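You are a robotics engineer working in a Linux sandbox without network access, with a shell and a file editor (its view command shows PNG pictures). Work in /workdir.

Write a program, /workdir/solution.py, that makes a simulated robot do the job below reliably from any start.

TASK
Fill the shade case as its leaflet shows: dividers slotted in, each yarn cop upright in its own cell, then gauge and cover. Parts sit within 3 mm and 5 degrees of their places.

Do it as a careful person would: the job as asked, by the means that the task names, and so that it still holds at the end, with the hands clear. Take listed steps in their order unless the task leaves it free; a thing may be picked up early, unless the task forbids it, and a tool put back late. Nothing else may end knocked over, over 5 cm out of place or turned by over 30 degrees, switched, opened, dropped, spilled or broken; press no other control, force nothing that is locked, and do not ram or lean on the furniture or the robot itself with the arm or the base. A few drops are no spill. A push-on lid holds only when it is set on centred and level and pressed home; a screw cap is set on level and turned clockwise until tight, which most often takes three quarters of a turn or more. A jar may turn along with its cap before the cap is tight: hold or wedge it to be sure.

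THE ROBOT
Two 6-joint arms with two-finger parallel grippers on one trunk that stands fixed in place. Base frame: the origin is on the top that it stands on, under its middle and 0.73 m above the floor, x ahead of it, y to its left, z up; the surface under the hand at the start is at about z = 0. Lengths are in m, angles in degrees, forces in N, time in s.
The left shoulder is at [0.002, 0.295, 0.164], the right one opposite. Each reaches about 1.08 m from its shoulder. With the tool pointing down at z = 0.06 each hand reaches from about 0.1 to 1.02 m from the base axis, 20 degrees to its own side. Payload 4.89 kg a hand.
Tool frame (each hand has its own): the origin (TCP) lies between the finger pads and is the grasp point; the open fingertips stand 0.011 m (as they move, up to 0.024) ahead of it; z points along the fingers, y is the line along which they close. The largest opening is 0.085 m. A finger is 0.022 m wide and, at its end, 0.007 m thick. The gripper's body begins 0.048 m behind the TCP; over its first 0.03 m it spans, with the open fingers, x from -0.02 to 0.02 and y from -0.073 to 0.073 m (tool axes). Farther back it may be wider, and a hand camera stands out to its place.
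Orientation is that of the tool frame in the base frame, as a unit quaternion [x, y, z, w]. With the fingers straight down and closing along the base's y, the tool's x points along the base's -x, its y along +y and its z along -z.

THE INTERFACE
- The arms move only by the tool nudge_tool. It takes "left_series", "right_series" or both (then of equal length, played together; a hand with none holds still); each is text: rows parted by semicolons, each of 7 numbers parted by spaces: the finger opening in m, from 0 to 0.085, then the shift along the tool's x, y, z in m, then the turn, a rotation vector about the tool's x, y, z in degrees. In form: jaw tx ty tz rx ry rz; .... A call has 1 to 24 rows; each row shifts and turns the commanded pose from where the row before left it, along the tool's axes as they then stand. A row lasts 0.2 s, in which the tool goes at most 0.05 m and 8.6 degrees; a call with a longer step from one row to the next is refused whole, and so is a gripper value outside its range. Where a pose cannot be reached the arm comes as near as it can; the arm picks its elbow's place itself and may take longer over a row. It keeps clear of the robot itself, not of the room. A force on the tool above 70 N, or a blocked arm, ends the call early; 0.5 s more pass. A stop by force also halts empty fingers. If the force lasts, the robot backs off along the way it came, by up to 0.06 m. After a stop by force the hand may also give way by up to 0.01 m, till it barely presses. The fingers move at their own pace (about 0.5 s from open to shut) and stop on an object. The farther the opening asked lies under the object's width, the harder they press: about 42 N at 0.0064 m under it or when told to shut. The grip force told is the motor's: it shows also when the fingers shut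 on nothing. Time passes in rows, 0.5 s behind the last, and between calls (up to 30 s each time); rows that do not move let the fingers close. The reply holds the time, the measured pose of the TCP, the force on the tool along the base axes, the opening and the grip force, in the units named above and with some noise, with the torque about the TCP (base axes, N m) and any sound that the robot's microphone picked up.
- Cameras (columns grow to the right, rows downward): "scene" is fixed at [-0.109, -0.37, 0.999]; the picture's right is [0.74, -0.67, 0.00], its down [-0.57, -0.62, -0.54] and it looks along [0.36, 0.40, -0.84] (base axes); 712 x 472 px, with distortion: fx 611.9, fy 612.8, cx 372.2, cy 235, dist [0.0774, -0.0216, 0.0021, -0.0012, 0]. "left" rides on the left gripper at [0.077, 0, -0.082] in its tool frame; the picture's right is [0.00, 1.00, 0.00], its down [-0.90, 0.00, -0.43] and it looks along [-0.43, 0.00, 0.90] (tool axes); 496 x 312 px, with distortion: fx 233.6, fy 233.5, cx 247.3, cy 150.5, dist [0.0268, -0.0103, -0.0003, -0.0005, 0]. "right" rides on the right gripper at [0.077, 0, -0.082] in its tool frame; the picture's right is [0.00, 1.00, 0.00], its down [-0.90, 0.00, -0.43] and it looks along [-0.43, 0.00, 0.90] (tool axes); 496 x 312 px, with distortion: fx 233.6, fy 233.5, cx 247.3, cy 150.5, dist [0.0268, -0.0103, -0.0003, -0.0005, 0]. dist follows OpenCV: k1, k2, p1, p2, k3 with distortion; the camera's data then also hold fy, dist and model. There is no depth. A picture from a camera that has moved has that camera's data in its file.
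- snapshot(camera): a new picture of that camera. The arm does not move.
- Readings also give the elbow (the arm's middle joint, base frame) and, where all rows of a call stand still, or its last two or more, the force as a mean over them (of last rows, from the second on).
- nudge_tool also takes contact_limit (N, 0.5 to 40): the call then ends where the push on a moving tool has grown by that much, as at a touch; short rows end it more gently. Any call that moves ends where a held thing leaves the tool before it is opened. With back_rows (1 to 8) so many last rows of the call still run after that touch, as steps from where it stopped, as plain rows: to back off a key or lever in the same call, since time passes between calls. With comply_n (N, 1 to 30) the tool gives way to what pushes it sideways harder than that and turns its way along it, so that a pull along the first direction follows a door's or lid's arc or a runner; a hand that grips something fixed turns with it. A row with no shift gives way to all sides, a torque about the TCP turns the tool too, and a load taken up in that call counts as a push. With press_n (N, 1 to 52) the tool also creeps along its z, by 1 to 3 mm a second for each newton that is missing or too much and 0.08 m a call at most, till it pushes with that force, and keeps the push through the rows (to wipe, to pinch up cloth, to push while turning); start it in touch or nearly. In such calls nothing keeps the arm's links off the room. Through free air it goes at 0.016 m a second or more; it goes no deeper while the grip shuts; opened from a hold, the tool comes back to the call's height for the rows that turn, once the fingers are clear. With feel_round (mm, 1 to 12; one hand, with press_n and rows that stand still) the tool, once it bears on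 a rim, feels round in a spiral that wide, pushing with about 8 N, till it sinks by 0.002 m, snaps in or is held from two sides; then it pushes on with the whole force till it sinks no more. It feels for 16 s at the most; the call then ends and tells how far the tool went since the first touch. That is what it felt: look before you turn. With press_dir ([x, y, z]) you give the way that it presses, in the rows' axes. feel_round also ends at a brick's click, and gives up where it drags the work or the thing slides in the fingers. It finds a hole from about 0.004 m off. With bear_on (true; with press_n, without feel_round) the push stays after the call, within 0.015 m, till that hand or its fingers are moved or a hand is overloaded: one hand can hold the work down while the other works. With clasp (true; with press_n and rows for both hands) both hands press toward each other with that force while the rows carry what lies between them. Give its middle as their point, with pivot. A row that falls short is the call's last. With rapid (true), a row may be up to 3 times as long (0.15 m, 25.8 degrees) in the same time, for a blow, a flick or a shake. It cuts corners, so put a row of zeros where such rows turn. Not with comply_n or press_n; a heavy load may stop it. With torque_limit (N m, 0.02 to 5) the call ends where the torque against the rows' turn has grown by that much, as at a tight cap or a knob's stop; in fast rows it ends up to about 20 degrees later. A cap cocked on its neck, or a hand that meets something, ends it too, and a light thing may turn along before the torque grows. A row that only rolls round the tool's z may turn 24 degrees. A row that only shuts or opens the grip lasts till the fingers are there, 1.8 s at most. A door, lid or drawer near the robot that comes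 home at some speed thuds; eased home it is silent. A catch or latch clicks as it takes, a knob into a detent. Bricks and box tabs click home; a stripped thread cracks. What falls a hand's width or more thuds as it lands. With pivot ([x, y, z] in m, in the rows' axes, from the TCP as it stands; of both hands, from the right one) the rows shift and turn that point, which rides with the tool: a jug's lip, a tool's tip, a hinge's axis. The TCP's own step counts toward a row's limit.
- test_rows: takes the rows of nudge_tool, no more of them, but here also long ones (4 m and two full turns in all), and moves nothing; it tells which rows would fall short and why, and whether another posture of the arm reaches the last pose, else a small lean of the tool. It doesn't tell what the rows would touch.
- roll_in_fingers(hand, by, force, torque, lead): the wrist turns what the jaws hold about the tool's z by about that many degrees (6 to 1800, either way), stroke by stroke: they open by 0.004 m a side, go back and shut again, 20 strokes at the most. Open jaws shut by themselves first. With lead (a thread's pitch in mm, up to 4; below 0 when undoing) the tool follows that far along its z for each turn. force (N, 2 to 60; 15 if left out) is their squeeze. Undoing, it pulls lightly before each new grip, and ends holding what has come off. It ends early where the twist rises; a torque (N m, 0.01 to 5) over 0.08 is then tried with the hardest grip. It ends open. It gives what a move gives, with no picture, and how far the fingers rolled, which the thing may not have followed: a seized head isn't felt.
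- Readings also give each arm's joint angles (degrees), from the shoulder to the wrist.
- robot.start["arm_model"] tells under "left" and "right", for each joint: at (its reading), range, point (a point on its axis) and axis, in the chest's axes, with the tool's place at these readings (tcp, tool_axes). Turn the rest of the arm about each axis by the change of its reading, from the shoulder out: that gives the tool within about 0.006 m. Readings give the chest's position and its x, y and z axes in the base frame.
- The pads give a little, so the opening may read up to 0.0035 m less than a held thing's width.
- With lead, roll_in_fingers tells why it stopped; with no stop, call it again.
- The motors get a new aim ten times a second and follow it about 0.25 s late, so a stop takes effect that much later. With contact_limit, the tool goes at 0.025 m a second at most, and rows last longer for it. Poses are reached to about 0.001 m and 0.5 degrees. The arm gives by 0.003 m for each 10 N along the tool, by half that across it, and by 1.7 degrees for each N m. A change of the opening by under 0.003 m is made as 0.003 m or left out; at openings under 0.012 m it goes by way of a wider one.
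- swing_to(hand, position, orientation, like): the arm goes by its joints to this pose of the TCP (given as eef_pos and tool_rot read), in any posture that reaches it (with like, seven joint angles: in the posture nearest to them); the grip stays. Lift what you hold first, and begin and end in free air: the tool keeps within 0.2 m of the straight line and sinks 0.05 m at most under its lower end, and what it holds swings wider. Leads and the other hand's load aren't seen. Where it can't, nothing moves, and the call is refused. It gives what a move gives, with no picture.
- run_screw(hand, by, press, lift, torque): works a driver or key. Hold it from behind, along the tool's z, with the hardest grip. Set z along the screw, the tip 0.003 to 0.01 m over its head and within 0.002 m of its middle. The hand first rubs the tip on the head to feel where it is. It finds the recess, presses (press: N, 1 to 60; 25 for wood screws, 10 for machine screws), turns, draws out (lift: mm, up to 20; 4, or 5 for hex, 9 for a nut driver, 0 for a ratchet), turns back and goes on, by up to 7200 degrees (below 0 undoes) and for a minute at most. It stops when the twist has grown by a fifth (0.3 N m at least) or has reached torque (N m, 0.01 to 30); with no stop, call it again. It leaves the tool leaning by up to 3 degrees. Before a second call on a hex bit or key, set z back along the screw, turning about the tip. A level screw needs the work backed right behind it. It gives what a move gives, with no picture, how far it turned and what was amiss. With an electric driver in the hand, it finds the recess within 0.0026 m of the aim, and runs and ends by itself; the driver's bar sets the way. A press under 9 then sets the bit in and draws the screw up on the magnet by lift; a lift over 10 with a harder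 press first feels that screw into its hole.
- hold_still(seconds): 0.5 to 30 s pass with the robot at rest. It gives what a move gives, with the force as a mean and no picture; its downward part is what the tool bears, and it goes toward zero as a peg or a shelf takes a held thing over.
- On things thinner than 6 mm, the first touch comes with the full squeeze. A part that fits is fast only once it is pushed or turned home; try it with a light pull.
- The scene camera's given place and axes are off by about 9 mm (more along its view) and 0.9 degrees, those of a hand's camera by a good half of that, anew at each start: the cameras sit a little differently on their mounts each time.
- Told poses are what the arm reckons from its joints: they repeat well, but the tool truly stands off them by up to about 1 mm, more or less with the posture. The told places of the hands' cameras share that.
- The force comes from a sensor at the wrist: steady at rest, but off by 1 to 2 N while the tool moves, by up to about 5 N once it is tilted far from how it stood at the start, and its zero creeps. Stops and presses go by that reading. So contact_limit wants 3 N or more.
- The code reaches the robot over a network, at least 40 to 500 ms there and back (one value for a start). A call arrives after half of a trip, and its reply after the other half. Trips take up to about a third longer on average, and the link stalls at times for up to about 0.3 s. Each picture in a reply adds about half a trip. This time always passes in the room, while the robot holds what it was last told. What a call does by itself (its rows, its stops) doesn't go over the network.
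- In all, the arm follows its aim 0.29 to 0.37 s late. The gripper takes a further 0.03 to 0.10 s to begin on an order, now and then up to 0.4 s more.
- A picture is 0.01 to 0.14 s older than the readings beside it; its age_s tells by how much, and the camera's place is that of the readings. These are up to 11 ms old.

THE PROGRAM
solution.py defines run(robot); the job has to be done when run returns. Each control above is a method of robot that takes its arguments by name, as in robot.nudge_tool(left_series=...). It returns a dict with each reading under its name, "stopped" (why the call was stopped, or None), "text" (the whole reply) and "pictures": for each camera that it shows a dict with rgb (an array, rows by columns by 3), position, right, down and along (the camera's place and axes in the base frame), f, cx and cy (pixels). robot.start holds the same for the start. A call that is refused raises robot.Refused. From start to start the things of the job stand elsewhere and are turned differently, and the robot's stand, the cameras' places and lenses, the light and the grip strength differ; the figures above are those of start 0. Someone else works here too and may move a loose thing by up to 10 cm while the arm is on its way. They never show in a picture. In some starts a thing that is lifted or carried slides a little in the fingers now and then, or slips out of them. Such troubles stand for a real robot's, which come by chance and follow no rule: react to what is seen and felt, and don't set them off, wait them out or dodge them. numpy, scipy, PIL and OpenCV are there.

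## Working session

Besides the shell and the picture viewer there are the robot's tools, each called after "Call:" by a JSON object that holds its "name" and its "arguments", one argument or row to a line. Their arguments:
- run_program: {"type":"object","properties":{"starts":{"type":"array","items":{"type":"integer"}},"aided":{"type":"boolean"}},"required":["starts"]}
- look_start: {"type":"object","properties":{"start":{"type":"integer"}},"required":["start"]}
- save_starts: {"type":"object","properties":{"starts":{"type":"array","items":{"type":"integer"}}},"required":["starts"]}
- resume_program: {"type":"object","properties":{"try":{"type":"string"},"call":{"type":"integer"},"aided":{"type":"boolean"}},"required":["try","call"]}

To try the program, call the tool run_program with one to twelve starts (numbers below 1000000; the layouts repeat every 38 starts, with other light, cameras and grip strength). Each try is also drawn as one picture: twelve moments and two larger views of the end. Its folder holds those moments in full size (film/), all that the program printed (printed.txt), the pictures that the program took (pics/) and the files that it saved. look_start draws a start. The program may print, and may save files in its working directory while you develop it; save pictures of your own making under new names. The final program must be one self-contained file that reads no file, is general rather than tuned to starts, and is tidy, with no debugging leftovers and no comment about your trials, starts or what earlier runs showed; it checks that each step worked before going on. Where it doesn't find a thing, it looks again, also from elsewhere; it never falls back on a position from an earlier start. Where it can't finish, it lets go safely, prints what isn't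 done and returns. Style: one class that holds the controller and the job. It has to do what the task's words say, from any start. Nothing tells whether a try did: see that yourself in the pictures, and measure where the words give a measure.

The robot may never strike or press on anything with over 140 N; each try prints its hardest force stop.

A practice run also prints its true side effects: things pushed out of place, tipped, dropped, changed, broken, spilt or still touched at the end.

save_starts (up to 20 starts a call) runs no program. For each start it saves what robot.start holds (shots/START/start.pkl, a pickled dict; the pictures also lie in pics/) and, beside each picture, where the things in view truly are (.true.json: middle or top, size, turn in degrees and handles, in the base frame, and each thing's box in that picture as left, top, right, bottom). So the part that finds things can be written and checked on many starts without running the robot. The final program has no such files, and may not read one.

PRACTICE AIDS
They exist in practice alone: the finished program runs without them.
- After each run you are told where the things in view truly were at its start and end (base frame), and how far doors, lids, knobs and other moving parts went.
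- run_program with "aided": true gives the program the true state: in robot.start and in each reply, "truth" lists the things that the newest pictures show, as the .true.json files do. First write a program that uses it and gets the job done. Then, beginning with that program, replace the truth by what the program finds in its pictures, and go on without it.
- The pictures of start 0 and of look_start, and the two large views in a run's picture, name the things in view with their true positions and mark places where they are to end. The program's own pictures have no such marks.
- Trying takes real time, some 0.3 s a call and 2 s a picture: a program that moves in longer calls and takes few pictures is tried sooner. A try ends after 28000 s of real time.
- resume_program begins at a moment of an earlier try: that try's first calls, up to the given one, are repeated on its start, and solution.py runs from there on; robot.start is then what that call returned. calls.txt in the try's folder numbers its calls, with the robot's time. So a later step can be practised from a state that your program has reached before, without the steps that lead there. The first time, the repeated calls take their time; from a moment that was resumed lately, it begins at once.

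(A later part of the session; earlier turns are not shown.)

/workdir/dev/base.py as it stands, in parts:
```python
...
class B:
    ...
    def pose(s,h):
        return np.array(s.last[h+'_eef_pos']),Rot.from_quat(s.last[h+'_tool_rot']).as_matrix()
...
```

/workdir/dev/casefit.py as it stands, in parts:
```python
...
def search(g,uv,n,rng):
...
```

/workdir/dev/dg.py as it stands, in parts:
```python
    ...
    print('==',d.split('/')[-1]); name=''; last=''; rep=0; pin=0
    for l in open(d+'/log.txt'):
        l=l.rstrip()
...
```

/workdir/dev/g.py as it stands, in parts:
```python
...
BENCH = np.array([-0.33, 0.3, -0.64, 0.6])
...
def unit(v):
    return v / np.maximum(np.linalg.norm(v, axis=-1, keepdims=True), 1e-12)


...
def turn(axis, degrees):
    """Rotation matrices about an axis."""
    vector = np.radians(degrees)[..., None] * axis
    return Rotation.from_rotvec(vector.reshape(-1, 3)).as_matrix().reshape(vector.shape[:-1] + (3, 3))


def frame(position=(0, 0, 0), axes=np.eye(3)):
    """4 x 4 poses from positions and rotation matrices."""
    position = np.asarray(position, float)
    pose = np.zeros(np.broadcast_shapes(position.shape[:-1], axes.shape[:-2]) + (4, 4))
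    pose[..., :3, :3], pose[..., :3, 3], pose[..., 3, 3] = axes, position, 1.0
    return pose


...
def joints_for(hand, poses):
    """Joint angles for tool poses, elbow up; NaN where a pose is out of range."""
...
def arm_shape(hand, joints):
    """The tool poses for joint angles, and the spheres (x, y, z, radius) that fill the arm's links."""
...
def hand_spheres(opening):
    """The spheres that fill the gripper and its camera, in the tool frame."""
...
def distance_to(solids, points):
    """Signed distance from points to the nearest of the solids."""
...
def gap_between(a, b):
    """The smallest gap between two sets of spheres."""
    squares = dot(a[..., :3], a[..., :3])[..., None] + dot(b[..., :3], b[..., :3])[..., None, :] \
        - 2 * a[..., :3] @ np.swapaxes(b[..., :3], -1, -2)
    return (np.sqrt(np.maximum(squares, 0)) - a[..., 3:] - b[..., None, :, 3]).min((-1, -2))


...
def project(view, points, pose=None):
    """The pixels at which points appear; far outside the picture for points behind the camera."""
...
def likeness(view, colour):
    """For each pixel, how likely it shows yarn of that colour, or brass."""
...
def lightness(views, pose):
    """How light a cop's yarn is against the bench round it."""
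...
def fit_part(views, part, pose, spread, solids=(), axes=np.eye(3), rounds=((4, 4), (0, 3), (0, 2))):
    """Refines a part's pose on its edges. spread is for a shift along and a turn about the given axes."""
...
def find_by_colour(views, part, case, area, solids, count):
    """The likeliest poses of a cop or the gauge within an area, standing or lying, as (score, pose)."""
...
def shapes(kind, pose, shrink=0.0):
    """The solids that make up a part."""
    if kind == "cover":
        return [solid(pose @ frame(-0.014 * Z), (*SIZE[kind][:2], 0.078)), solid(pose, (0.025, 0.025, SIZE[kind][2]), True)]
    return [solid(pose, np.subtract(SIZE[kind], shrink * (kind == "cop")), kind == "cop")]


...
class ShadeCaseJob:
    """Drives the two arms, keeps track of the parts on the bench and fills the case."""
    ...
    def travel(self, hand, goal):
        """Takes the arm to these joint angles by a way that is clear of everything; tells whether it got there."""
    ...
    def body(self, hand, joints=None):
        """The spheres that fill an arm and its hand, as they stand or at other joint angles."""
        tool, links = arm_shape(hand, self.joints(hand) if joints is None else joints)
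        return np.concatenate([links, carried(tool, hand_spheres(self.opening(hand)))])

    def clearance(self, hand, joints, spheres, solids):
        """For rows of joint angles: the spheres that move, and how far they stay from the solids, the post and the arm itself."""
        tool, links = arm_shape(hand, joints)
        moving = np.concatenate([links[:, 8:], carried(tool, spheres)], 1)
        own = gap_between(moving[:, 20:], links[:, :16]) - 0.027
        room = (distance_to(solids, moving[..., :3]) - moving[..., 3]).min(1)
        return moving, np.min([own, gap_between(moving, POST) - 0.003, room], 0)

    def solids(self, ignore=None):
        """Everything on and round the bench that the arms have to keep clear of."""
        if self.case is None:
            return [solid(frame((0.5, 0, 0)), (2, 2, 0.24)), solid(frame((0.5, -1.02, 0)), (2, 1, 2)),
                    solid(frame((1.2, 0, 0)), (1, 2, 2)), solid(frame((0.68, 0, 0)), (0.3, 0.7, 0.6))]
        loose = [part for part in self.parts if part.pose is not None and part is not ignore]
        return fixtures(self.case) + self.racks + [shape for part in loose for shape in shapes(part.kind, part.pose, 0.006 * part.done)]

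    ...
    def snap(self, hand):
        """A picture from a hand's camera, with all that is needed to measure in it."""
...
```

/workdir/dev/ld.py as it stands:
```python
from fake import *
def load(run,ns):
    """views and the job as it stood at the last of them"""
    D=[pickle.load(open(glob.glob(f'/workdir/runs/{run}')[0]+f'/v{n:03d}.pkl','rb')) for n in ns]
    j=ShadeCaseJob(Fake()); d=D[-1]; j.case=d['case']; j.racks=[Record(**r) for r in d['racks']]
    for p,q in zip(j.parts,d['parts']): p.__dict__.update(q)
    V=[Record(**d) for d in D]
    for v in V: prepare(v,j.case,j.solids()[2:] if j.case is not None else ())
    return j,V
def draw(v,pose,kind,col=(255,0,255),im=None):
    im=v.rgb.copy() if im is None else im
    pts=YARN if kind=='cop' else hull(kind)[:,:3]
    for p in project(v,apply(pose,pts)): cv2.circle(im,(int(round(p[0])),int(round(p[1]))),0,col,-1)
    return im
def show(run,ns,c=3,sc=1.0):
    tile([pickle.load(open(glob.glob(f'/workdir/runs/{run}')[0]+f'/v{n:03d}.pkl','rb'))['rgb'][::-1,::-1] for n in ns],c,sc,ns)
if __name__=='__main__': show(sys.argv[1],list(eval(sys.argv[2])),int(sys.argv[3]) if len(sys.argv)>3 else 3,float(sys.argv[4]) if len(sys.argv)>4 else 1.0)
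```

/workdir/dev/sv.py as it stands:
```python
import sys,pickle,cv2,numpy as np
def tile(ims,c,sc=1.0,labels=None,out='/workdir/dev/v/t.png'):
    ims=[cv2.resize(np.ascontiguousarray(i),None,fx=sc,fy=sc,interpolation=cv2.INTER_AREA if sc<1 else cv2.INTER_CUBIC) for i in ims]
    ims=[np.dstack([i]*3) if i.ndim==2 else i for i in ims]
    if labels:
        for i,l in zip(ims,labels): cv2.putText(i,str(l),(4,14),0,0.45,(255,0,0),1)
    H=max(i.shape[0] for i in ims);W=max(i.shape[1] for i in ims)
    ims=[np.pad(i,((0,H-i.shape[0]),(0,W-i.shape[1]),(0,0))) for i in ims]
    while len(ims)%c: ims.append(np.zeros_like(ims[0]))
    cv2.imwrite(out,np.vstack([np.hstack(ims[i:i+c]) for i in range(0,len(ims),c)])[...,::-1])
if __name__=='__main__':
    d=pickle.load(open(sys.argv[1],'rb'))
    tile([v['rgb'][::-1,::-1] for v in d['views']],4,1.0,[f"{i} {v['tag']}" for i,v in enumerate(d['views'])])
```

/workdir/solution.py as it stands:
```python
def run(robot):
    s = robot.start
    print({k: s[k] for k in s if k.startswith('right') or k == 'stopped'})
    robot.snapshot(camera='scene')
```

View /workdir/runs/018_start4/film.png

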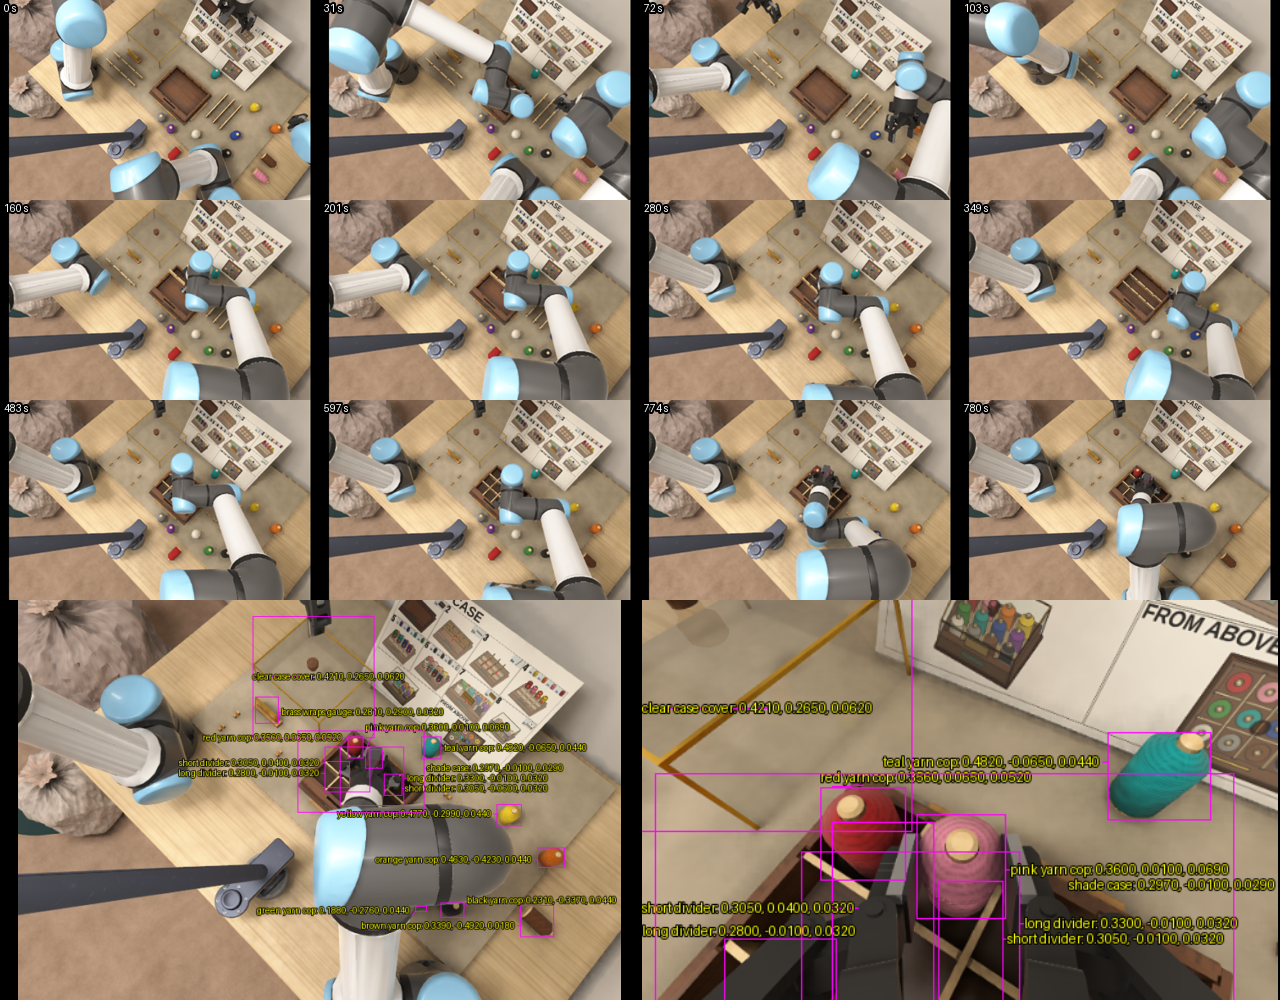

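```bash
cd /workdir && cat src/*.py > solution.py && cat >> solution.py <<'EOF'

import pickle
def run(robot):
    j = ShadeCaseJob(robot); j.case = frame((0.305, -0.01, 0))
    j.park = lambda *a: True
    j.parts[-1].pose = frame((0.421, 0.265, 0.062), turn(Z, 90))
    out = []
    for off in [(-0.12, 0.30, 0.10), (0.25, 0.2, 0.12), (-0.05, 0.35, 0.07)]:
        import types
        t = np.array([0.225, -0.225, 0.1])
        jb = j.body
        j.body = lambda h, q=None: jb(h, q)[:12] if False else jb(h, q)
        # own search
        sights = unit(-np.array(off) + j.random.normal(0, 0.04, (60, 3))); d = np.linalg.norm(off)
        sights, rolls = np.repeat(sights, 18, 0), np.tile(np.arange(0, 360, 20), len(sights))
        flat = unit(np.cross(sights, turn(Z, rolls) @ X))
        axes = np.stack([np.cross(flat, sights), flat, sights], -1) @ turn(Y, 30)
        joints = joints_for('left', frame(t - d * sights - axes @ CAMERA_AT, axes))
        ok = np.flatnonzero(np.isfinite(joints).all(1))
        if not len(ok): print('none'); continue
        moving, room = j.clearance('left', joints[ok], hand_spheres(OPEN), j.solids())
        good = ok[(room > 0.012) & (gap_between(moving, j.body('right')) > 0.025) & ((moving[..., 2] - moving[..., 3]).min(1) > 0.09)]
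        print(len(good))
        for k in good[np.argsort(sights[good] @ unit(np.array(off)))][:3]:
            if j.travel('left', joints[k]):
                v = j.snap('left'); out.append({k: getattr(v, k) for k in ('rgb', 'told', 'tool', 'focal', 'centre', 'dist', 'robot', 'pose')}); break
    pickle.dump(out, open('side.pkl', 'wb'))
EOF
```

```text
(no output)
```

Call:
{"name": "resume_program", "arguments": {
  "try": "017_start4",
  "call": 372
}}

```text
start 4: the program crashed; ended at 785 s after 2 calls; force stops 0; side effects: cop pink is still touched; picture: runs/019_start4/film.png
truly, at the start (base frame, m): long divider middle [0.176, 0.27, 0.026], turned -90.0 degrees; long divider middle [0.226, 0.27, 0.026], turned -90.0 degrees; short divider middle [0.371, -0.17, 0.026], turned 0.0 degrees; short divider middle [0.371, -0.21, 0.026], turned 0.0 degrees; short divider middle [0.371, -0.25, 0.026], turned 0.0 degrees; red yarn cop middle [0.075, -0.178, 0.018], turned 88.0 degrees; pink yarn cop middle [0.265, -0.503, 0.018], turned -178.0 degrees; orange yarn cop middle [0.463, -0.423, 0.044], turned -115.0 degrees; yellow yarn cop middle [0.477, -0.299, 0.044], turned -1.0 degrees; teal yarn cop middle [0.482, -0.065, 0.044], turned 169.0 degrees; blue yarn cop middle [0.319, -0.317, 0.044], turned 44.0 degrees; purple yarn cop middle [0.143, -0.094, 0.044], turned -47.0 degrees; white yarn cop middle [0.202, -0.19, 0.044], turned 27.0 degrees; grey yarn cop middle [0.15, -0.028, 0.044], turned 162.0 degrees; brown yarn cop middle [0.339, -0.492, 0.018], turned 179.0 degrees; black yarn cop middle [0.231, -0.337, 0.044], turned 98.0 degrees
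truly, at the end (base frame, m): long divider middle [0.28, -0.01, 0.032], turned -90.0 degrees; long divider middle [0.33, -0.01, 0.032], turned -90.0 degrees; short divider middle [0.305, 0.04, 0.032], turned 0.0 degrees; short divider middle [0.305, -0.01, 0.032], turned 0.0 degrees; short divider middle [0.305, -0.06, 0.032], turned 0.0 degrees; red yarn cop middle [0.356, 0.065, 0.052], turned 122.0 degrees; pink yarn cop middle [0.36, 0.009, 0.069], turned -71.0 degrees; orange yarn cop middle [0.463, -0.423, 0.044], turned -115.0 degrees; yellow yarn cop middle [0.477, -0.299, 0.044], turned -1.0 degrees; green yarn cop middle [0.188, -0.276, 0.044], turned 81.0 degrees; teal yarn cop middle [0.482, -0.065, 0.044], turned 169.0 degrees; blue yarn cop middle [0.319, -0.317, 0.044], turned 44.0 degrees; purple yarn cop middle [0.143, -0.094, 0.044], turned -47.0 degrees; white yarn cop middle [0.202, -0.19, 0.044], turned 27.0 degrees; grey yarn cop middle [0.15, -0.028, 0.044], turned 162.0 degrees; brown yarn cop middle [0.339, -0.492, 0.018], turned 179.0 degrees
6
Traceback (most recent call last):
  File "solution.py", line 1640, in run
    good = ok[(room > 0.012) & (gap_between(moving, j.body('right')) > 0.025) & ((moving[..., 2] - moving[..., 3]).min(1) > 0.09)]
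                                                    ~~~~~~^^^^^^^^^
  File "solution.py", line 1630, in <lambda>
    j.body = lambda h, q=None: jb(h, q)[:12] if False else jb(h, q)
                                                           ~~^^^^^^
  File "solution.py", line 1630, in <lambda>
    j.body = lambda h, q=None: jb(h, q)[:12] if False else jb(h, q)
                                                           ~~^^^^^^
  File "solution.py", line 1630, in <lambda>
    j.body = lambda h, q=None: jb(h, q)[:12] if False else jb(h, q)
                                                           ~~^^^^^^
RecursionError: maximum recursion depth exceeded
```

```bash
cd /workdir && sed -i '/jb = j.body/d; /j.body = lambda/d' solution.py
```

```text
(no output)
```

Call:
{"name": "resume_program", "arguments": {
  "try": "017_start4",
  "call": 372
}}

```text
start 4: the program ran to its end; ended at 805 s after 8 calls; force stops 0; side effects: cop pink is still touched; picture: runs/020_start4/film.png
truly, at the start (base frame, m): long divider middle [0.176, 0.27, 0.026], turned -90.0 degrees; long divider middle [0.226, 0.27, 0.026], turned -90.0 degrees; short divider middle [0.371, -0.17, 0.026], turned 0.0 degrees; short divider middle [0.371, -0.21, 0.026], turned 0.0 degrees; short divider middle [0.371, -0.25, 0.026], turned 0.0 degrees; red yarn cop middle [0.075, -0.178, 0.018], turned 88.0 degrees; pink yarn cop middle [0.265, -0.503, 0.018], turned -178.0 degrees; orange yarn cop middle [0.463, -0.423, 0.044], turned -115.0 degrees; yellow yarn cop middle [0.477, -0.299, 0.044], turned -1.0 degrees; teal yarn cop middle [0.482, -0.065, 0.044], turned 169.0 degrees; blue yarn cop middle [0.319, -0.317, 0.044], turned 44.0 degrees; purple yarn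 cop middle [0.143, -0.094, 0.044], turned -47.0 degrees; white yarn cop middle [0.202, -0.19, 0.044], turned 27.0 degrees; grey yarn cop middle [0.15, -0.028, 0.044], turned 162.0 degrees; brown yarn cop middle [0.339, -0.492, 0.018], turned 179.0 degrees; black yarn cop middle [0.231, -0.337, 0.044], turned 98.0 degrees
truly, at the end (base frame, m): long divider middle [0.28, -0.01, 0.032], turned -90.0 degrees; long divider middle [0.33, -0.01, 0.032], turned -90.0 degrees; short divider middle [0.305, 0.04, 0.032], turned 0.0 degrees; short divider middle [0.305, -0.01, 0.032], turned 0.0 degrees; short divider middle [0.305, -0.06, 0.032], turned 0.0 degrees; red yarn cop middle [0.356, 0.065, 0.052], turned 122.0 degrees; pink yarn cop middle [0.36, 0.009, 0.069], turned -71.0 degrees; orange yarn cop middle [0.463, -0.423, 0.044], turned -115.0 degrees; yellow yarn cop middle [0.477, -0.299, 0.044], turned -1.0 degrees; green yarn cop middle [0.188, -0.276, 0.044], turned 81.0 degrees; teal yarn cop middle [0.482, -0.065, 0.044], turned 169.0 degrees; blue yarn cop middle [0.319, -0.317, 0.044], turned 44.0 degrees; purple yarn cop middle [0.143, -0.094, 0.044], turned -47.0 degrees; white yarn cop middle [0.202, -0.19, 0.044], turned 27.0 degrees; grey yarn cop middle [0.15, -0.028, 0.044], turned 162.0 degrees; brown yarn cop middle [0.339, -0.492, 0.018], turned 179.0 degrees
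6
169
31
```

```bash
cd /workdir/dev && cat > t_side.py <<'EOF'
from fake import *
D=pickle.load(open('/workdir/runs/020_start4/side.pkl','rb'))
ims=[]
for d in D:
    v=Record(**d); im=cv2.resize(v.rgb,None,fx=2,fy=2,interpolation=cv2.INTER_CUBIC); raw=im.copy()
    L=arm_shape('right',np.radians([47,29.3,143.7,227.7,103.8,-170.3]))[1]
    for s in L[20:]:
        p=project(v,s[None,:3])[0]*2; r=s[3]/np.linalg.norm(s[:3]-v.pose[:3,3])*v.focal[0]*2
        cv2.circle(im,(int(p[0]),int(p[1])),int(r),(255,0,255),1)
    ims.append(im[112:512,296:696]); ims.append(raw[112:512,296:696])
tile(ims,2,1.2)
EOF
python t_side.py; cat tile.py
```

```text
import sys,cv2,numpy as np
# tile.py out cols scale rot files...
out,c,sc,rot=sys.argv[1],int(sys.argv[2]),float(sys.argv[3]),int(sys.argv[4])
ims=[]
for f in sys.argv[5:]:
    im=cv2.imread(f)
    if rot: im=im[::-1,::-1].copy()
    im=cv2.resize(im,None,fx=sc,fy=sc,interpolation=cv2.INTER_CUBIC if sc>1 else cv2.INTER_AREA)
    cv2.putText(im,f.split('/')[-1][:-4],(5,18),0,0.55,(0,0,255),2)
    ims.append(im)
H=max(i.shape[0] for i in ims);W=max(i.shape[1] for i in ims)
ims=[np.pad(i,((0,H-i.shape[0]),(0,W-i.shape[1]),(0,0))) for i in ims]
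while len(ims)%c: ims.append(np.zeros_like(ims[0]))
cv2.imwrite(out,np.vstack([np.hstack(ims[i:i+c]) for i in range(0,len(ims),c)]))
```

View /workdir/dev/v/t.png

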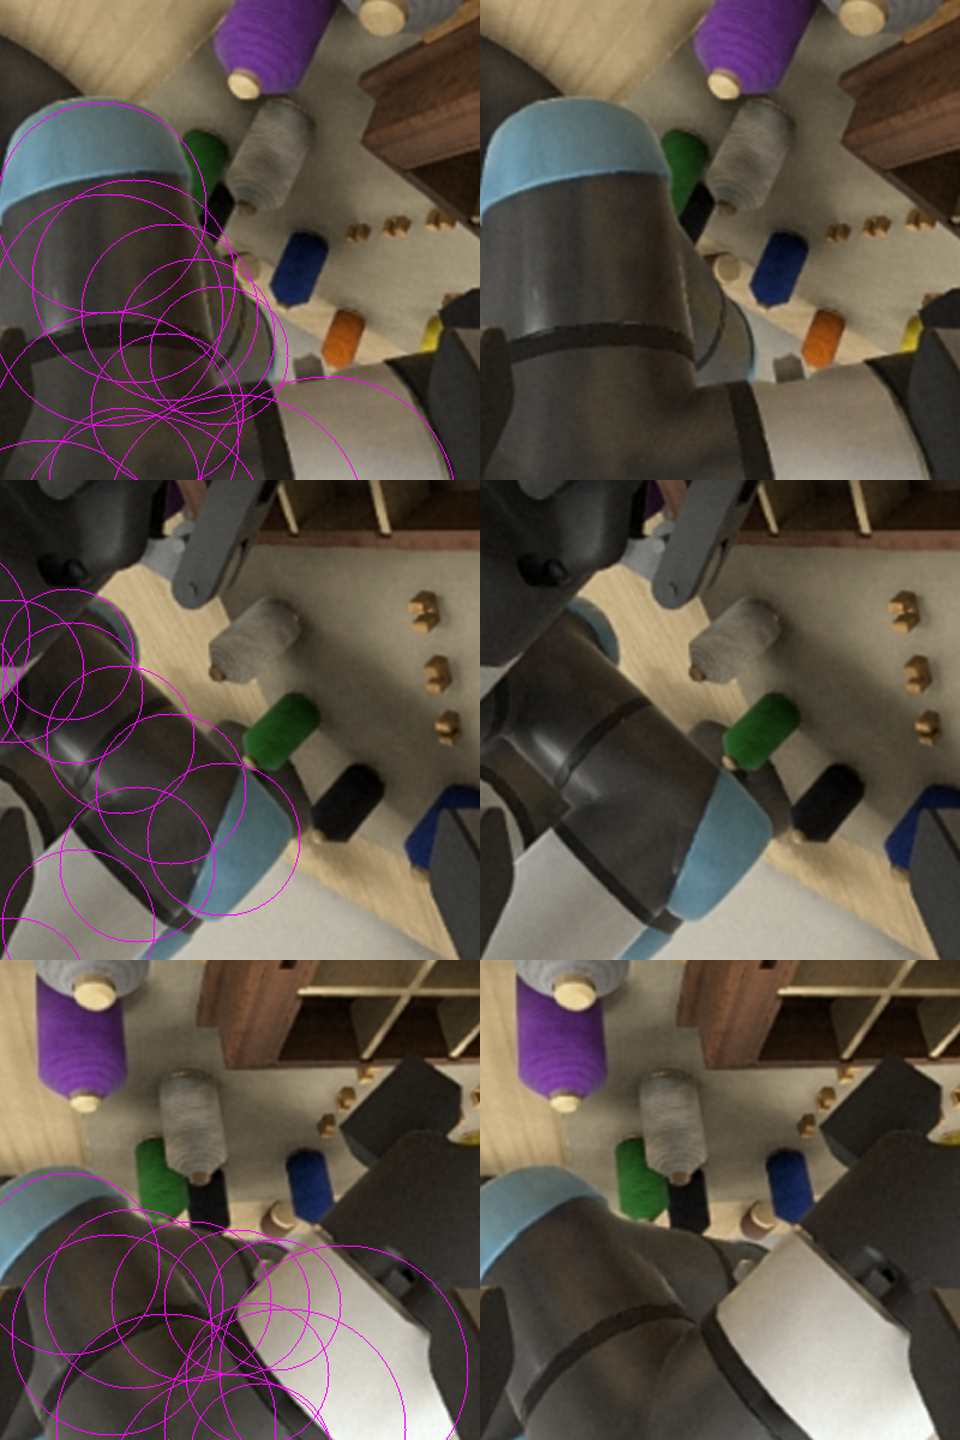

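```bash
cd /workdir/dev && cat > t_blk.py <<'EOF'
from fake import *
import re
np.set_printoptions(suppress=True,precision=0,linewidth=200)
rows=[]
for d in sorted(glob.glob('/workdir/runs/017_start*')):
    L=[l for l in open(d+'/log.txt') if not l.startswith('      .')]
    for i,l in enumerate(L):
        m=re.search(r'grip v(\d+)',l)
        if not m: continue
        nxt=[x for x in L[i+1:i+4] if 'down' in x or 'grip' in x]
        if not nxt or 'down' not in nxt[0]: continue
        D=pickle.load(open(d+f'/v{int(m.group(1)):03d}.pkl','rb'))
        part=[p for p in D['parts'] if p['name']==D['held']][0]
        dz=float(nxt[0].split('[')[1].replace(']','').split()[2])/1e3
        cop=D['tool']@part['grip']; 
        tool=frame((0.0515+dz-cop[2,3])*Z)@D['tool']
        q=joints_for(D['hand'],tool)
        if np.isnan(q).any():
            JOINT_LOW-=0.1; JOINT_HIGH+=0.1; q=joints_for(D['hand'],tool); JOINT_LOW+=0.1; JOINT_HIGH-=0.1
        if np.isnan(q).any(): continue
        S=arm_shape(D['hand'],q)[1]
        loose=[p for p in D['parts'] if p['pose'] is not None]
        sol=[s for p in loose for s in shapes(p['kind'],p['pose'])]
        g=distance_to(sol,S[:,:3])-S[:,3]
        rows.append((S[28,2],d[-8:],m.group(1),np.degrees(q),'BLOCK' if 'forearm' in L[i+1] else '',S[28,:3]*1e3,g[20:28].min()*1e3,g[28:32].min()*1e3,g[32:35].min()*1e3,g[35:].min()*1e3))
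for r in sorted(rows,key=lambda r:r[0])[:22]: print(*[f'{x:.0f}' if isinstance(x,float) else x for x in r[1:]])
EOF
python t_blk.py
```

```text
7_start0 69 [ 45.  32. 150. 237.  90.   0.]  [ 224. -282.  132.] 260 233 222 156
_start33 86 [ 56.  32. 145. 229. 112.  16.]  [ 212. -225.  133.] 147 79 65 95
_start14 51 [  54.   34.  135.  221.  110. -165.]  [ 260. -177.  134.] 56 15 16 64
7_start4 65 [ 59.  31. 154. 236. 113.  18.]  [ 169. -273.  137.] 93 47 179 136
7_start7 78 [ 49.  30. 153. 238. 105.  11.]  [ 199. -288.  139.] 241 226 220 154
7_start7 75 [ 49.  30. 153. 236. 105.  11.]  [ 199. -286.  141.] 241 226 220 154
7_start7 77 [ 49.  30. 153. 236. 105.  11.]  [ 199. -287.  141.] 242 226 220 154
7_start7 76 [ 49.  30. 153. 236. 106.  11.]  [ 199. -286.  142.] 242 226 220 154
_start33 89 [ 50.  30. 153. 236. 106.  12.]  [ 198. -283.  142.] 240 224 220 154
_start33 91 [ 50.  29. 153. 235. 106.  12.]  [ 198. -283.  143.] 240 224 220 154
_start33 90 [ 50.  29. 153. 235. 106.  12.]  [ 198. -284.  143.] 241 225 221 154
_start33 88 [ 50.  29. 153. 235. 106.  12.]  [ 199. -283.  143.] 240 224 220 153
7_start4 43 [  48.   29.  143.  225.  105. -169.] BLOCK [ 248. -236.  149.] 69 26 19 85
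7_start4 44 [  49.   28.  143.  225.  105. -169.] BLOCK [ 246. -236.  151.] 71 28 21 87
7_start9 65 [ 27.  26. 149. 226.  63. 159.] BLOCK [ 262. -337.  154.] 73 31 61 126
7_start9 63 [ 27.  26. 149. 226.  63. 159.] BLOCK [ 262. -337.  154.] 73 31 61 126
7_start9 62 [ 27.  26. 149. 225.  63. 159.] BLOCK [ 264. -336.  155.] 73 32 61 125
7_start9 64 [ 27.  26. 149. 225.  63. 159.] BLOCK [ 262. -337.  156.] 74 33 61 127
_start19 64 [ 56.  23. 145. 220. 111.  16.]  [ 213. -226.  171.] 164 127 184 155
_start19 61 [ 56.  23. 145. 220. 111.  16.]  [ 214. -227.  171.] 164 127 183 154
_start19 63 [ 55.  23. 145. 220. 110.  16.]  [ 214. -229.  171.] 165 128 183 154
_start19 62 [ 56.  23. 145. 219. 111.  16.]  [ 213. -226.  172.] 166 128 185 155
```

```bash
cd /workdir/dev && sed -i 's/g\[35:\].min()\*1e3))/g[35:].min()*1e3, (g[28:32]+0.045)*1e3, [(p["name"][:3],(p["pose"][:3,3]-S[28,:3])[:2]*1e3) for p in loose if np.linalg.norm((p["pose"][:3,3]-S[28,:3])[:2])<0.12]))/; s/\[:22\]/[:17]/' t_blk.py && python t_blk.py | grep -v start7 | sed 's/array//g'
```

```text
7_start0 69 [ 45.  32. 150. 237.  90.   0.]  [ 224. -282.  132.] 260 233 222 156 [301. 288. 279. 278.] []
_start33 86 [ 56.  32. 145. 229. 112.  16.]  [ 212. -225.  133.] 147 79 65 95 [177. 154. 137. 124.] []
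_start14 51 [  54.   34.  135.  221.  110. -165.]  [ 260. -177.  134.] 56 15 16 64 [60. 74. 68. 62.] [('blu', ([-11., -39.]))]
7_start4 65 [ 59.  31. 154. 236. 113.  18.]  [ 169. -273.  137.] 93 47 179 136 [ 92. 126. 164. 203.] [('bla', ([ 61., -65.]))]
_start33 89 [ 50.  30. 153. 236. 106.  12.]  [ 198. -283.  142.] 240 224 220 154 [272. 269. 272. 275.] []
_start33 91 [ 50.  29. 153. 235. 106.  12.]  [ 198. -283.  143.] 240 224 220 154 [273. 269. 272. 276.] []
_start33 90 [ 50.  29. 153. 235. 106.  12.]  [ 198. -284.  143.] 241 225 221 154 [274. 270. 272. 276.] []
_start33 88 [ 50.  29. 153. 235. 106.  12.]  [ 199. -283.  143.] 240 224 220 153 [273. 269. 272. 275.] []
7_start4 43 [  48.   29.  143.  225.  105. -169.] BLOCK [ 248. -236.  149.] 69 26 19 85 [85. 71. 71. 82.] [('gre', ([-60., -40.])), ('blu', ([ 71., -81.])), ('whi', ([-46.,  46.])), ('bla', ([ -17., -101.]))]
7_start4 44 [  49.   28.  143.  225.  105. -169.] BLOCK [ 246. -236.  151.] 71 28 21 87 [86. 73. 73. 84.] [('gre', ([-58., -40.])), ('blu', ([ 72., -81.])), ('whi', ([-44.,  46.])), ('bla', ([ -16., -101.]))]
7_start9 65 [ 27.  26. 149. 226.  63. 159.] BLOCK [ 262. -337.  154.] 73 31 61 126 [83. 76. 78. 96.] [('bro', ([ 77., -13.])), ('bla', ([-12.,  50.]))]
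7_start9 63 [ 27.  26. 149. 226.  63. 159.] BLOCK [ 262. -337.  154.] 73 31 61 126 [83. 76. 78. 96.] [('bro', ([ 76., -14.])), ('bla', ([-13.,  49.]))]
7_start9 62 [ 27.  26. 149. 225.  63. 159.] BLOCK [ 264. -336.  155.] 73 32 61 125 [84. 77. 79. 96.] [('bro', ([ 75., -14.])), ('bla', ([-14.,  49.]))]
```

```bash
cd /workdir && for s in 7 19 33 23; do python dev/dg.py "017_start$s" gauge | cut -c1-150 | head -36; done; grep -c LOST runs/017_*/log.txt | tr '\n' ' '
```

```text
== 017_start7
[49 92s] identify v12-22 cpu11 missing: ['black cop']
[72 160s] identify v23-30 cpu1 missing: [] black cop [138. 11.6 18. ] z0.00
[501 white cop: confirm v64  False sh0.22/72 moved [3.6 3.6 0. ] err[-60.2 -12.1 -0.5] tilt0/0
[501 white cop: pick None None
[509 926s] identify v65-67 cpu0 missing: [] white cop [611.1 -269. 43.5] z1.00
[527 grey cop: grip v71 True sh0.40/47 [-7.7 -0.1 10.9] -3.3 err[0.5 -0. -0.4] tilt0/2
[562 black cop: grip v75 True sh0.00/0 [-19.1 0. 0.2] 45.0
[562 black cop: down False [-0.1 0.1 9.7]
[562 black cop: grip v76 True sh0.00/0 [-19.1 0. 0.2] 45.0
[562 black cop: down False [-1. -0.1 9.8]
[562 black cop: grip v77 True sh0.00/0 [-19.1 0. 0.2] 45.0
[562 black cop: down False [-0.4 -0. 9.8]
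[562 black cop: grip v78 True sh0.00/0 [-19.1 0. 0.2] 45.0
[562 black cop: down False [-0. -0.2 9.9]
[562 black cop: grip v79 True sh0.00/0 [-19.1 0. 0.2] 45.0
[562 black cop: down False [0.5 -0.6 9.9]
[607 black cop: confirm v80  False sh0.46/72 moved [1.4 -0.3 -0. ]
[607 black cop: pick None None
[616 1125s] identify v81-83 cpu0 missing: ['black cop']
   (x7)
[710 1347s] END ['black cop', 'gauge', 'cover']
== 017_start19
[394 yellow cop: grip v47 True sh0.38/47 [-7.5 0.1 8. ] -14.5 err[0.9 0. -1. ] tilt0/1
[450 blue cop: grip v53 True sh0.08/72 [-7.4 -0.1 -12.4] -37.0 err[0.5 0.1 0.8] tilt88/90
[511 white cop: grip v59 True sh0.32/72 [-9.3 0.1 -13.3] -37.1 err[2.5 -0.5 12.2] tilt90/90
[511 white cop: down False [0.9 0.2 12.4]
[528 white cop: grip v61 True sh0.00/0 [-19.3 0. -0.1] 45.0 err[-11.8 -8.8 4.8] tilt6/0
[528 white cop: down False [0.3 -0.8 35.8]
[528 white cop: grip v62 True sh0.00/0 [-19.3 -0. -0.1] 45.0 err[-12.6 -8.4 5. ] tilt6/0
[528 white cop: down False [-0.1 -0.2 35.6]
[528 white cop: grip v63 True sh0.00/0 [-19.3 0. -0.1] 45.0 err[-12.8 -8.9 3.9] tilt7/0
[528 white cop: down False [-0.1 -0.5 35.9]
[528 white cop: grip v64 True sh0.00/0 [-19.3 0. -0.1] 45.0 err[-12.5 -9.3 4.4] tilt6/0
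[528 white cop: down False [0.1 0. 36.1]
[528 white cop: STOP 566 stopped in row 14 (right hand): the held thing left the tool; the commanded pose is now the measured one
[528 white cop: SOUND 566 heard: thud
[528 white cop: travel failed right [566 1263s]
[566 1263s] LOST white cop w28.1 at [414.9 -52.2 211.2]
[572 1275s] identify v65-67 cpu0 missing: ['white cop']
   (x7)
[672 1559s] END ['white cop', 'grey cop', 'brown cop', 'black cop', 'gauge', 'cover']
== 017_start33
[49 103s] identify v12-22 cpu9 missing: ['black cop']
   (x1)
[88 214s] identify v30-36 cpu0 missing: [] black cop [130.3 -72.8 18. ] z0.00
[355 red cop: confirm v52  False sh0.00/62 moved [0. 0. 0.] err[39.2 -71.7 -0.5] tilt0/0
[355 red cop: pick None None
[364 749s] identify v53-55 cpu0 missing: [] red cop [222.5 -277.8 43.5] z1.00
[401 orange cop: travel failed left [403 843s]
[401 orange cop: pick None None
[416 873s] identify v61-62 cpu0 missing: [] orange cop [128.8 -268. 18. ] z0.00
[416 orange cop: pick None None
[431 908s] identify v64-66 cpu0 missing: [] orange cop [128.7 -267.9 18. ] z0.00
[581 brown cop: grip v84 True sh0.14/72 [-8.6 0. -13.5] -44.3 err[-0.8 0.8 -0.2] tilt90/89
   (x1)
[614 black cop: grip v88 True sh0.00/0 [-19.4 0. -0.2] 45.0
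[614 black cop: down False [-0.9 -0.4 9.7]
[614 black cop: grip v89 True sh0.00/0 [-19.4 0. -0.2] 45.0
[614 black cop: down False [0.4 -0.5 9.8]
[614 black cop: grip v90 True sh0.00/0 [-19.4 0. -0.2] 45.0
[614 black cop: down False [-0.3 -0.6 9.7]
[614 black cop: grip v91 True sh0.00/0 [-19.4 0. -0.2] 45.0
[614 black cop: down False [-0.3 -0.4 9.6]
[614 black cop: grip v92 True sh0.00/0 [-19.4 -0. -0.2] 45.0
[614 black cop: down False [-0.4 -0.1 9.7]
[660 black cop: confirm v93  False sh0.46/72 moved [0.1 1. -0. ]
[660 black cop: pick None None
[669 1414s] identify v94-96 cpu0 missing: ['black cop']
   (x7)
[767 1681s] END ['black cop', 'gauge', 'cover']
== 017_start23
[442 purple cop: pick None None
[459 886s] identify v53-55 cpu0 missing: [] purple cop [151.3 -281.1 43.5] z1.00
[575 1129s] MEASURE v72 pinches0 
runs/017_start0/log.txt:0 runs/017_start14/log.txt:0 runs/017_start15/log.txt:0 runs/017_start19/log.txt:1 runs/017_start2/log.txt:1 runs/017_start23/log.txt:0 runs/017_start28/log.txt:0 runs/017_start33/log.txt:0 runs/017_start4/log.txt:0 runs/017_start5/log.txt:0 runs/017_start7/log.txt:0 runs/017_start9/log.txt:2 
```

```bash
cd /workdir/dev && cat > crop.py <<'EOF'
from ld import *
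def crops(run,ns,pt,half=45,sc=3,cols=5,pose=None,kind='cop'):
    ims=[];lab=[]
    for n in ns:
        v=Record(**pickle.load(open(glob.glob(f'/workdir/runs/{run}')[0]+f'/v{n:03d}.pkl','rb')))
        p=project(v,np.array([pt]))[0].astype(int)
        if not(0<p[0]<v.rgb.shape[1] and 0<p[1]<v.rgb.shape[0]): continue
        im=np.pad(v.rgb,((half,half),(half,half),(0,0)))[p[1]:p[1]+2*half,p[0]:p[0]+2*half]
        ims.append(np.ascontiguousarray(im)); lab.append(n)
    return ims,lab
if __name__=='__main__':
    I=[];L=[]
    for run,ns,pt in eval(sys.argv[1]):
        a,b=crops(run,ns,pt); I+=a;L+=b
    tile(I,int(sys.argv[2]) if len(sys.argv)>2 else 6,2.2,L)
EOF
grep -n "black" ../runs/017_start7/log.txt | grep -v "identify" | head; python crop.py "[('017_start7',list(range(12,31))+[74],(.138,.0116,.018)),('017_start33',list(range(12,37))+[87],(.13,-.073,.018))]" 6
```

```text
253:[562 1018s] PLAN black cop [138.   11.6  18. ] ['right home lean-55 cost2.6'] cpu0.2
254:   confirm v74 black cop True sh0.63/57 moved [ 2.3 -0.2 -0. ] 
266:[607 1107s] PLAN black cop [ 376.9 -331.    53.5] ['right home lean0 cost1.4'] cpu0.9
267:   confirm v80 black cop False sh0.46/72 moved [ 1.4 -0.3 -0. ] 
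277:[710 1347s] END ['black cop', 'gauge', 'cover']
```

View /workdir/dev/v/t.png

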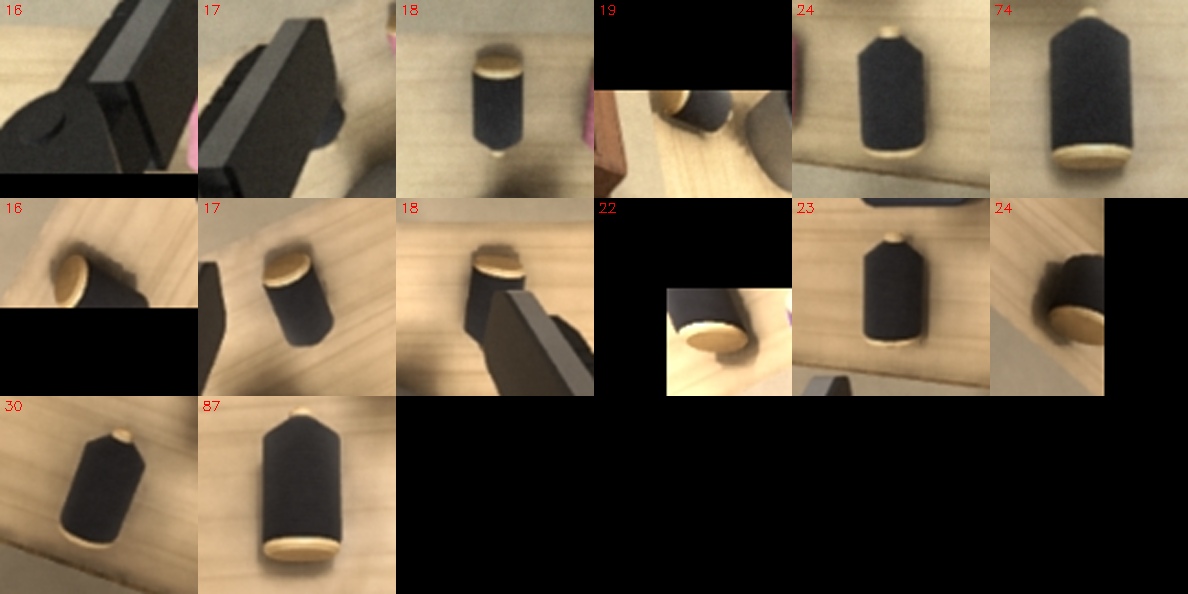

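```bash
cd /workdir/dev && cat off.py | head -40; cat > t_blkcop.py <<'EOF'
from ld import *
np.set_printoptions(suppress=True,precision=2)
ims=[]
for run,ns,n2,pt in [('017_start7',range(12,23),74,(.138,.0116)),('017_start7',range(23,31),74,(.138,.0116)),('017_start33',range(12,23),87,(.13,-.073)),('017_start33',range(23,30),87,(.13,-.073)),('017_start33',range(30,37),87,(.13,-.073))]:
    j,V=load(run,list(ns)); p=j.parts[16]
    if ns[0]==12:
        j2,_=load(run,[23])
        for a,b in zip(j.parts,j2.parts): a.pose=b.pose if a.kind!='cop' else None
    for score,pose in find_by_colour(V,p,j.case,np.repeat(j.case[:2,3],2)+BENCH,j.solids()[2:],4):
        fit=fit_part(V,p,pose,[0.004,0.004,0.001]+[0.03]*3,j.solids()[2:])
        print(run,ns[0],f'{score:.2f}',pose[:3,3]*1e3,pose[:3,2],f'{fit.share:.2f}/{fit.tried}',f'{lightness(V,fit.pose):.2f}')
    j,V=load(run,[n2]); p=j.parts[16]; print('  used',p.pose[:3,2])
    im=draw(V[0],p.pose,'cop'); c=project(V[0],p.pose[None,:3,3])[0].astype(int); ims.append(np.pad(im,((60,60),(60,60),(0,0)))[c[1]:c[1]+120,c[0]:c[0]+120])
    l=(likeness(V[0],'black')*255).astype(np.uint8); ims.append(np.dstack([np.pad(l,60)[c[1]:c[1]+120,c[0]:c[0]+120]]*3))
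tile([ims[0],ims[1],ims[4],ims[5]],4,2.5)
EOF
python t_blkcop.py
```

```text
import sys,glob,pickle,time,os; sys.path.insert(0,'/workdir/dev')
src=''.join(open(f).read() for f in sorted(glob.glob('/workdir/src/*.py')))
open('/workdir/dev/g.py','w').write(src)
from g import *
from sv import tile
np.set_printoptions(suppress=True,precision=2,linewidth=200)
def surveys():
    for f in sorted(glob.glob('/workdir/runs/01[12]_start*/survey.pkl'),key=lambda f:int(f.split('start')[1].split('/')[0])):
        d=pickle.load(open(f,'rb')); d['views']=[Record(**v) for v in d['views']]; d['n']=int(f.split('start')[1].split('/')[0]); yield d
def prep(v):
    v.depth=free_sight(v,None); v.light=((cv2.cvtColor(v.rgb,cv2.COLOR_RGB2GRAY)/np.float32(255))**2.2).astype('f4')
    ref=np.median(v.rgb[v.depth>1],0); v.light/=np.float32((ref.mean()/255)**2.2*2.5); v.tones=tones(v,ref)
def yaw(T): return np.degrees(np.arctan2(T[1,0],T[0,0]))
COL='red pink orange yellow green teal blue purple white grey brown black'.split()
def tpose(t):
    if 'cop' not in t['name']: return frame(t['centre'],turn(Z,t['yaw']))
    if t['centre'][2]<0.03: return frame(t['centre'],turn(Z,t['yaw']-90)@turn(Y,90))
    return frame(t['centre'])
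def ready():
    if os.path.exists('/tmp/ready.pkl'): return pickle.load(open('/tmp/ready.pkl','rb'))
    out=[]
    for d in surveys():
        for v in d['views']: v.told=frame(v.tool[:3,3]+v.tool[:3,:3]@CAMERA_AT,v.told[:3,:3]); v.pose=v.told
        for h in HANDS:
            V=[v for v in d['views'] if v.hand==h and v.tag=='case']
            for v in V: prep(v)
            c,m,met=fit_case_and_mount(V,frame(d['C']))
            for v in d['views']:
                if v.hand==h: v.pose=v.told@m
        for v in d['views']:
            for k in('tones','light','depth'): v.__dict__.pop(k,None)
        d['case']=frame(d['C']); d['T']={t['name'].split()[0]:t for t in d['truth'] if 'cop' in t['name']}
        out.append(d)
    pickle.dump(out,open('/tmp/ready.pkl','wb')); return out
_fx=fixtures
def fixtures(case): return _fx(case)[2:]
017_start7 12 0.42 [130.97   7.45  18.  ] [-0.97 -0.24  0.  ] 0.39/107 -0.87
017_start7 12 0.10 [108.11 370.88  34.5 ] [0. 0. 1.] 0.15/148 -0.64
017_start7 12 0.00 [  89.08 -384.92   34.5 ] [0. 0. 1.] 0.00/6 -0.55
017_start7 12 0.00 [  92.48 -466.46   34.5 ] [0. 0. 1.] 0.45/20 nan
  used [1.   0.02 0.  ]
017_start7 23 0.51 [135.56  10.91  18.  ] [1.   0.03 0.  ] 0.71/55 -1.04
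017_start7 23 0.34 [  16.24 -373.29   18.  ] [-0.17 -0.99  0.  ] 0.31/58 nan
017_start7 23 0.27 [  98.09 -460.47   18.  ] [-0.93 -0.37  0.  ] 0.29/76 nan
017_start7 23 0.17 [ 103.21 -376.59   18.  ] [ 0.17 -0.99  0.  ] 0.24/130 -0.44
  used [1.   0.02 0.  ]
017_start33 12 0.44 [122.9  -72.35  18.  ] [-0.99  0.14  0.  ] 0.48/146 -0.26
017_start33 12 0.18 [106.59 385.44  18.  ] [-0.28  0.96  0.  ] 0.23/87 nan
017_start33 12 0.17 [ 97.34 458.17  18.  ] [-0.85  0.52  0.  ] 0.27/37 nan
017_start33 12 0.00 [  92.95 -387.     34.5 ] [0. 0. 1.] 0.00/17 -0.66
  used [ 1.   -0.07  0.  ]
017_start33 23 0.50 [123.08 -70.86  18.  ] [ 0.94 -0.34  0.  ] 0.37/105 -1.15
017_start33 23 0.32 [  19.59 -370.16   18.  ] [-0.31 -0.95  0.  ] 0.21/63 -0.65
017_start33 23 0.26 [ 105.62 -456.26   18.  ] [-0.95 -0.31  0.  ] 0.26/85 -0.60
017_start33 23 0.00 [ 92.18 385.41  34.5 ] [0. 0. 1.] 0.00/0 nan
  used [ 1.   -0.07  0.  ]
017_start33 30 0.53 [124.96 -71.52  18.  ] [ 1.   -0.08  0.  ] 0.70/76 -1.07
017_start33 30 0.16 [ 107.77 -379.05   18.  ] [-1.    0.09  0.  ] 0.15/40 -0.63
017_start33 30 0.13 [ 504.75 -289.95   27.  ] [ 0.76 -0.65  0.  ] 0.00/57 0.13
017_start33 30 0.13 [ 91.96 369.76  18.  ] [-0.94  0.35  0.  ] 0.38/52 nan
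  used [ 1.   -0.07  0.  ]
```

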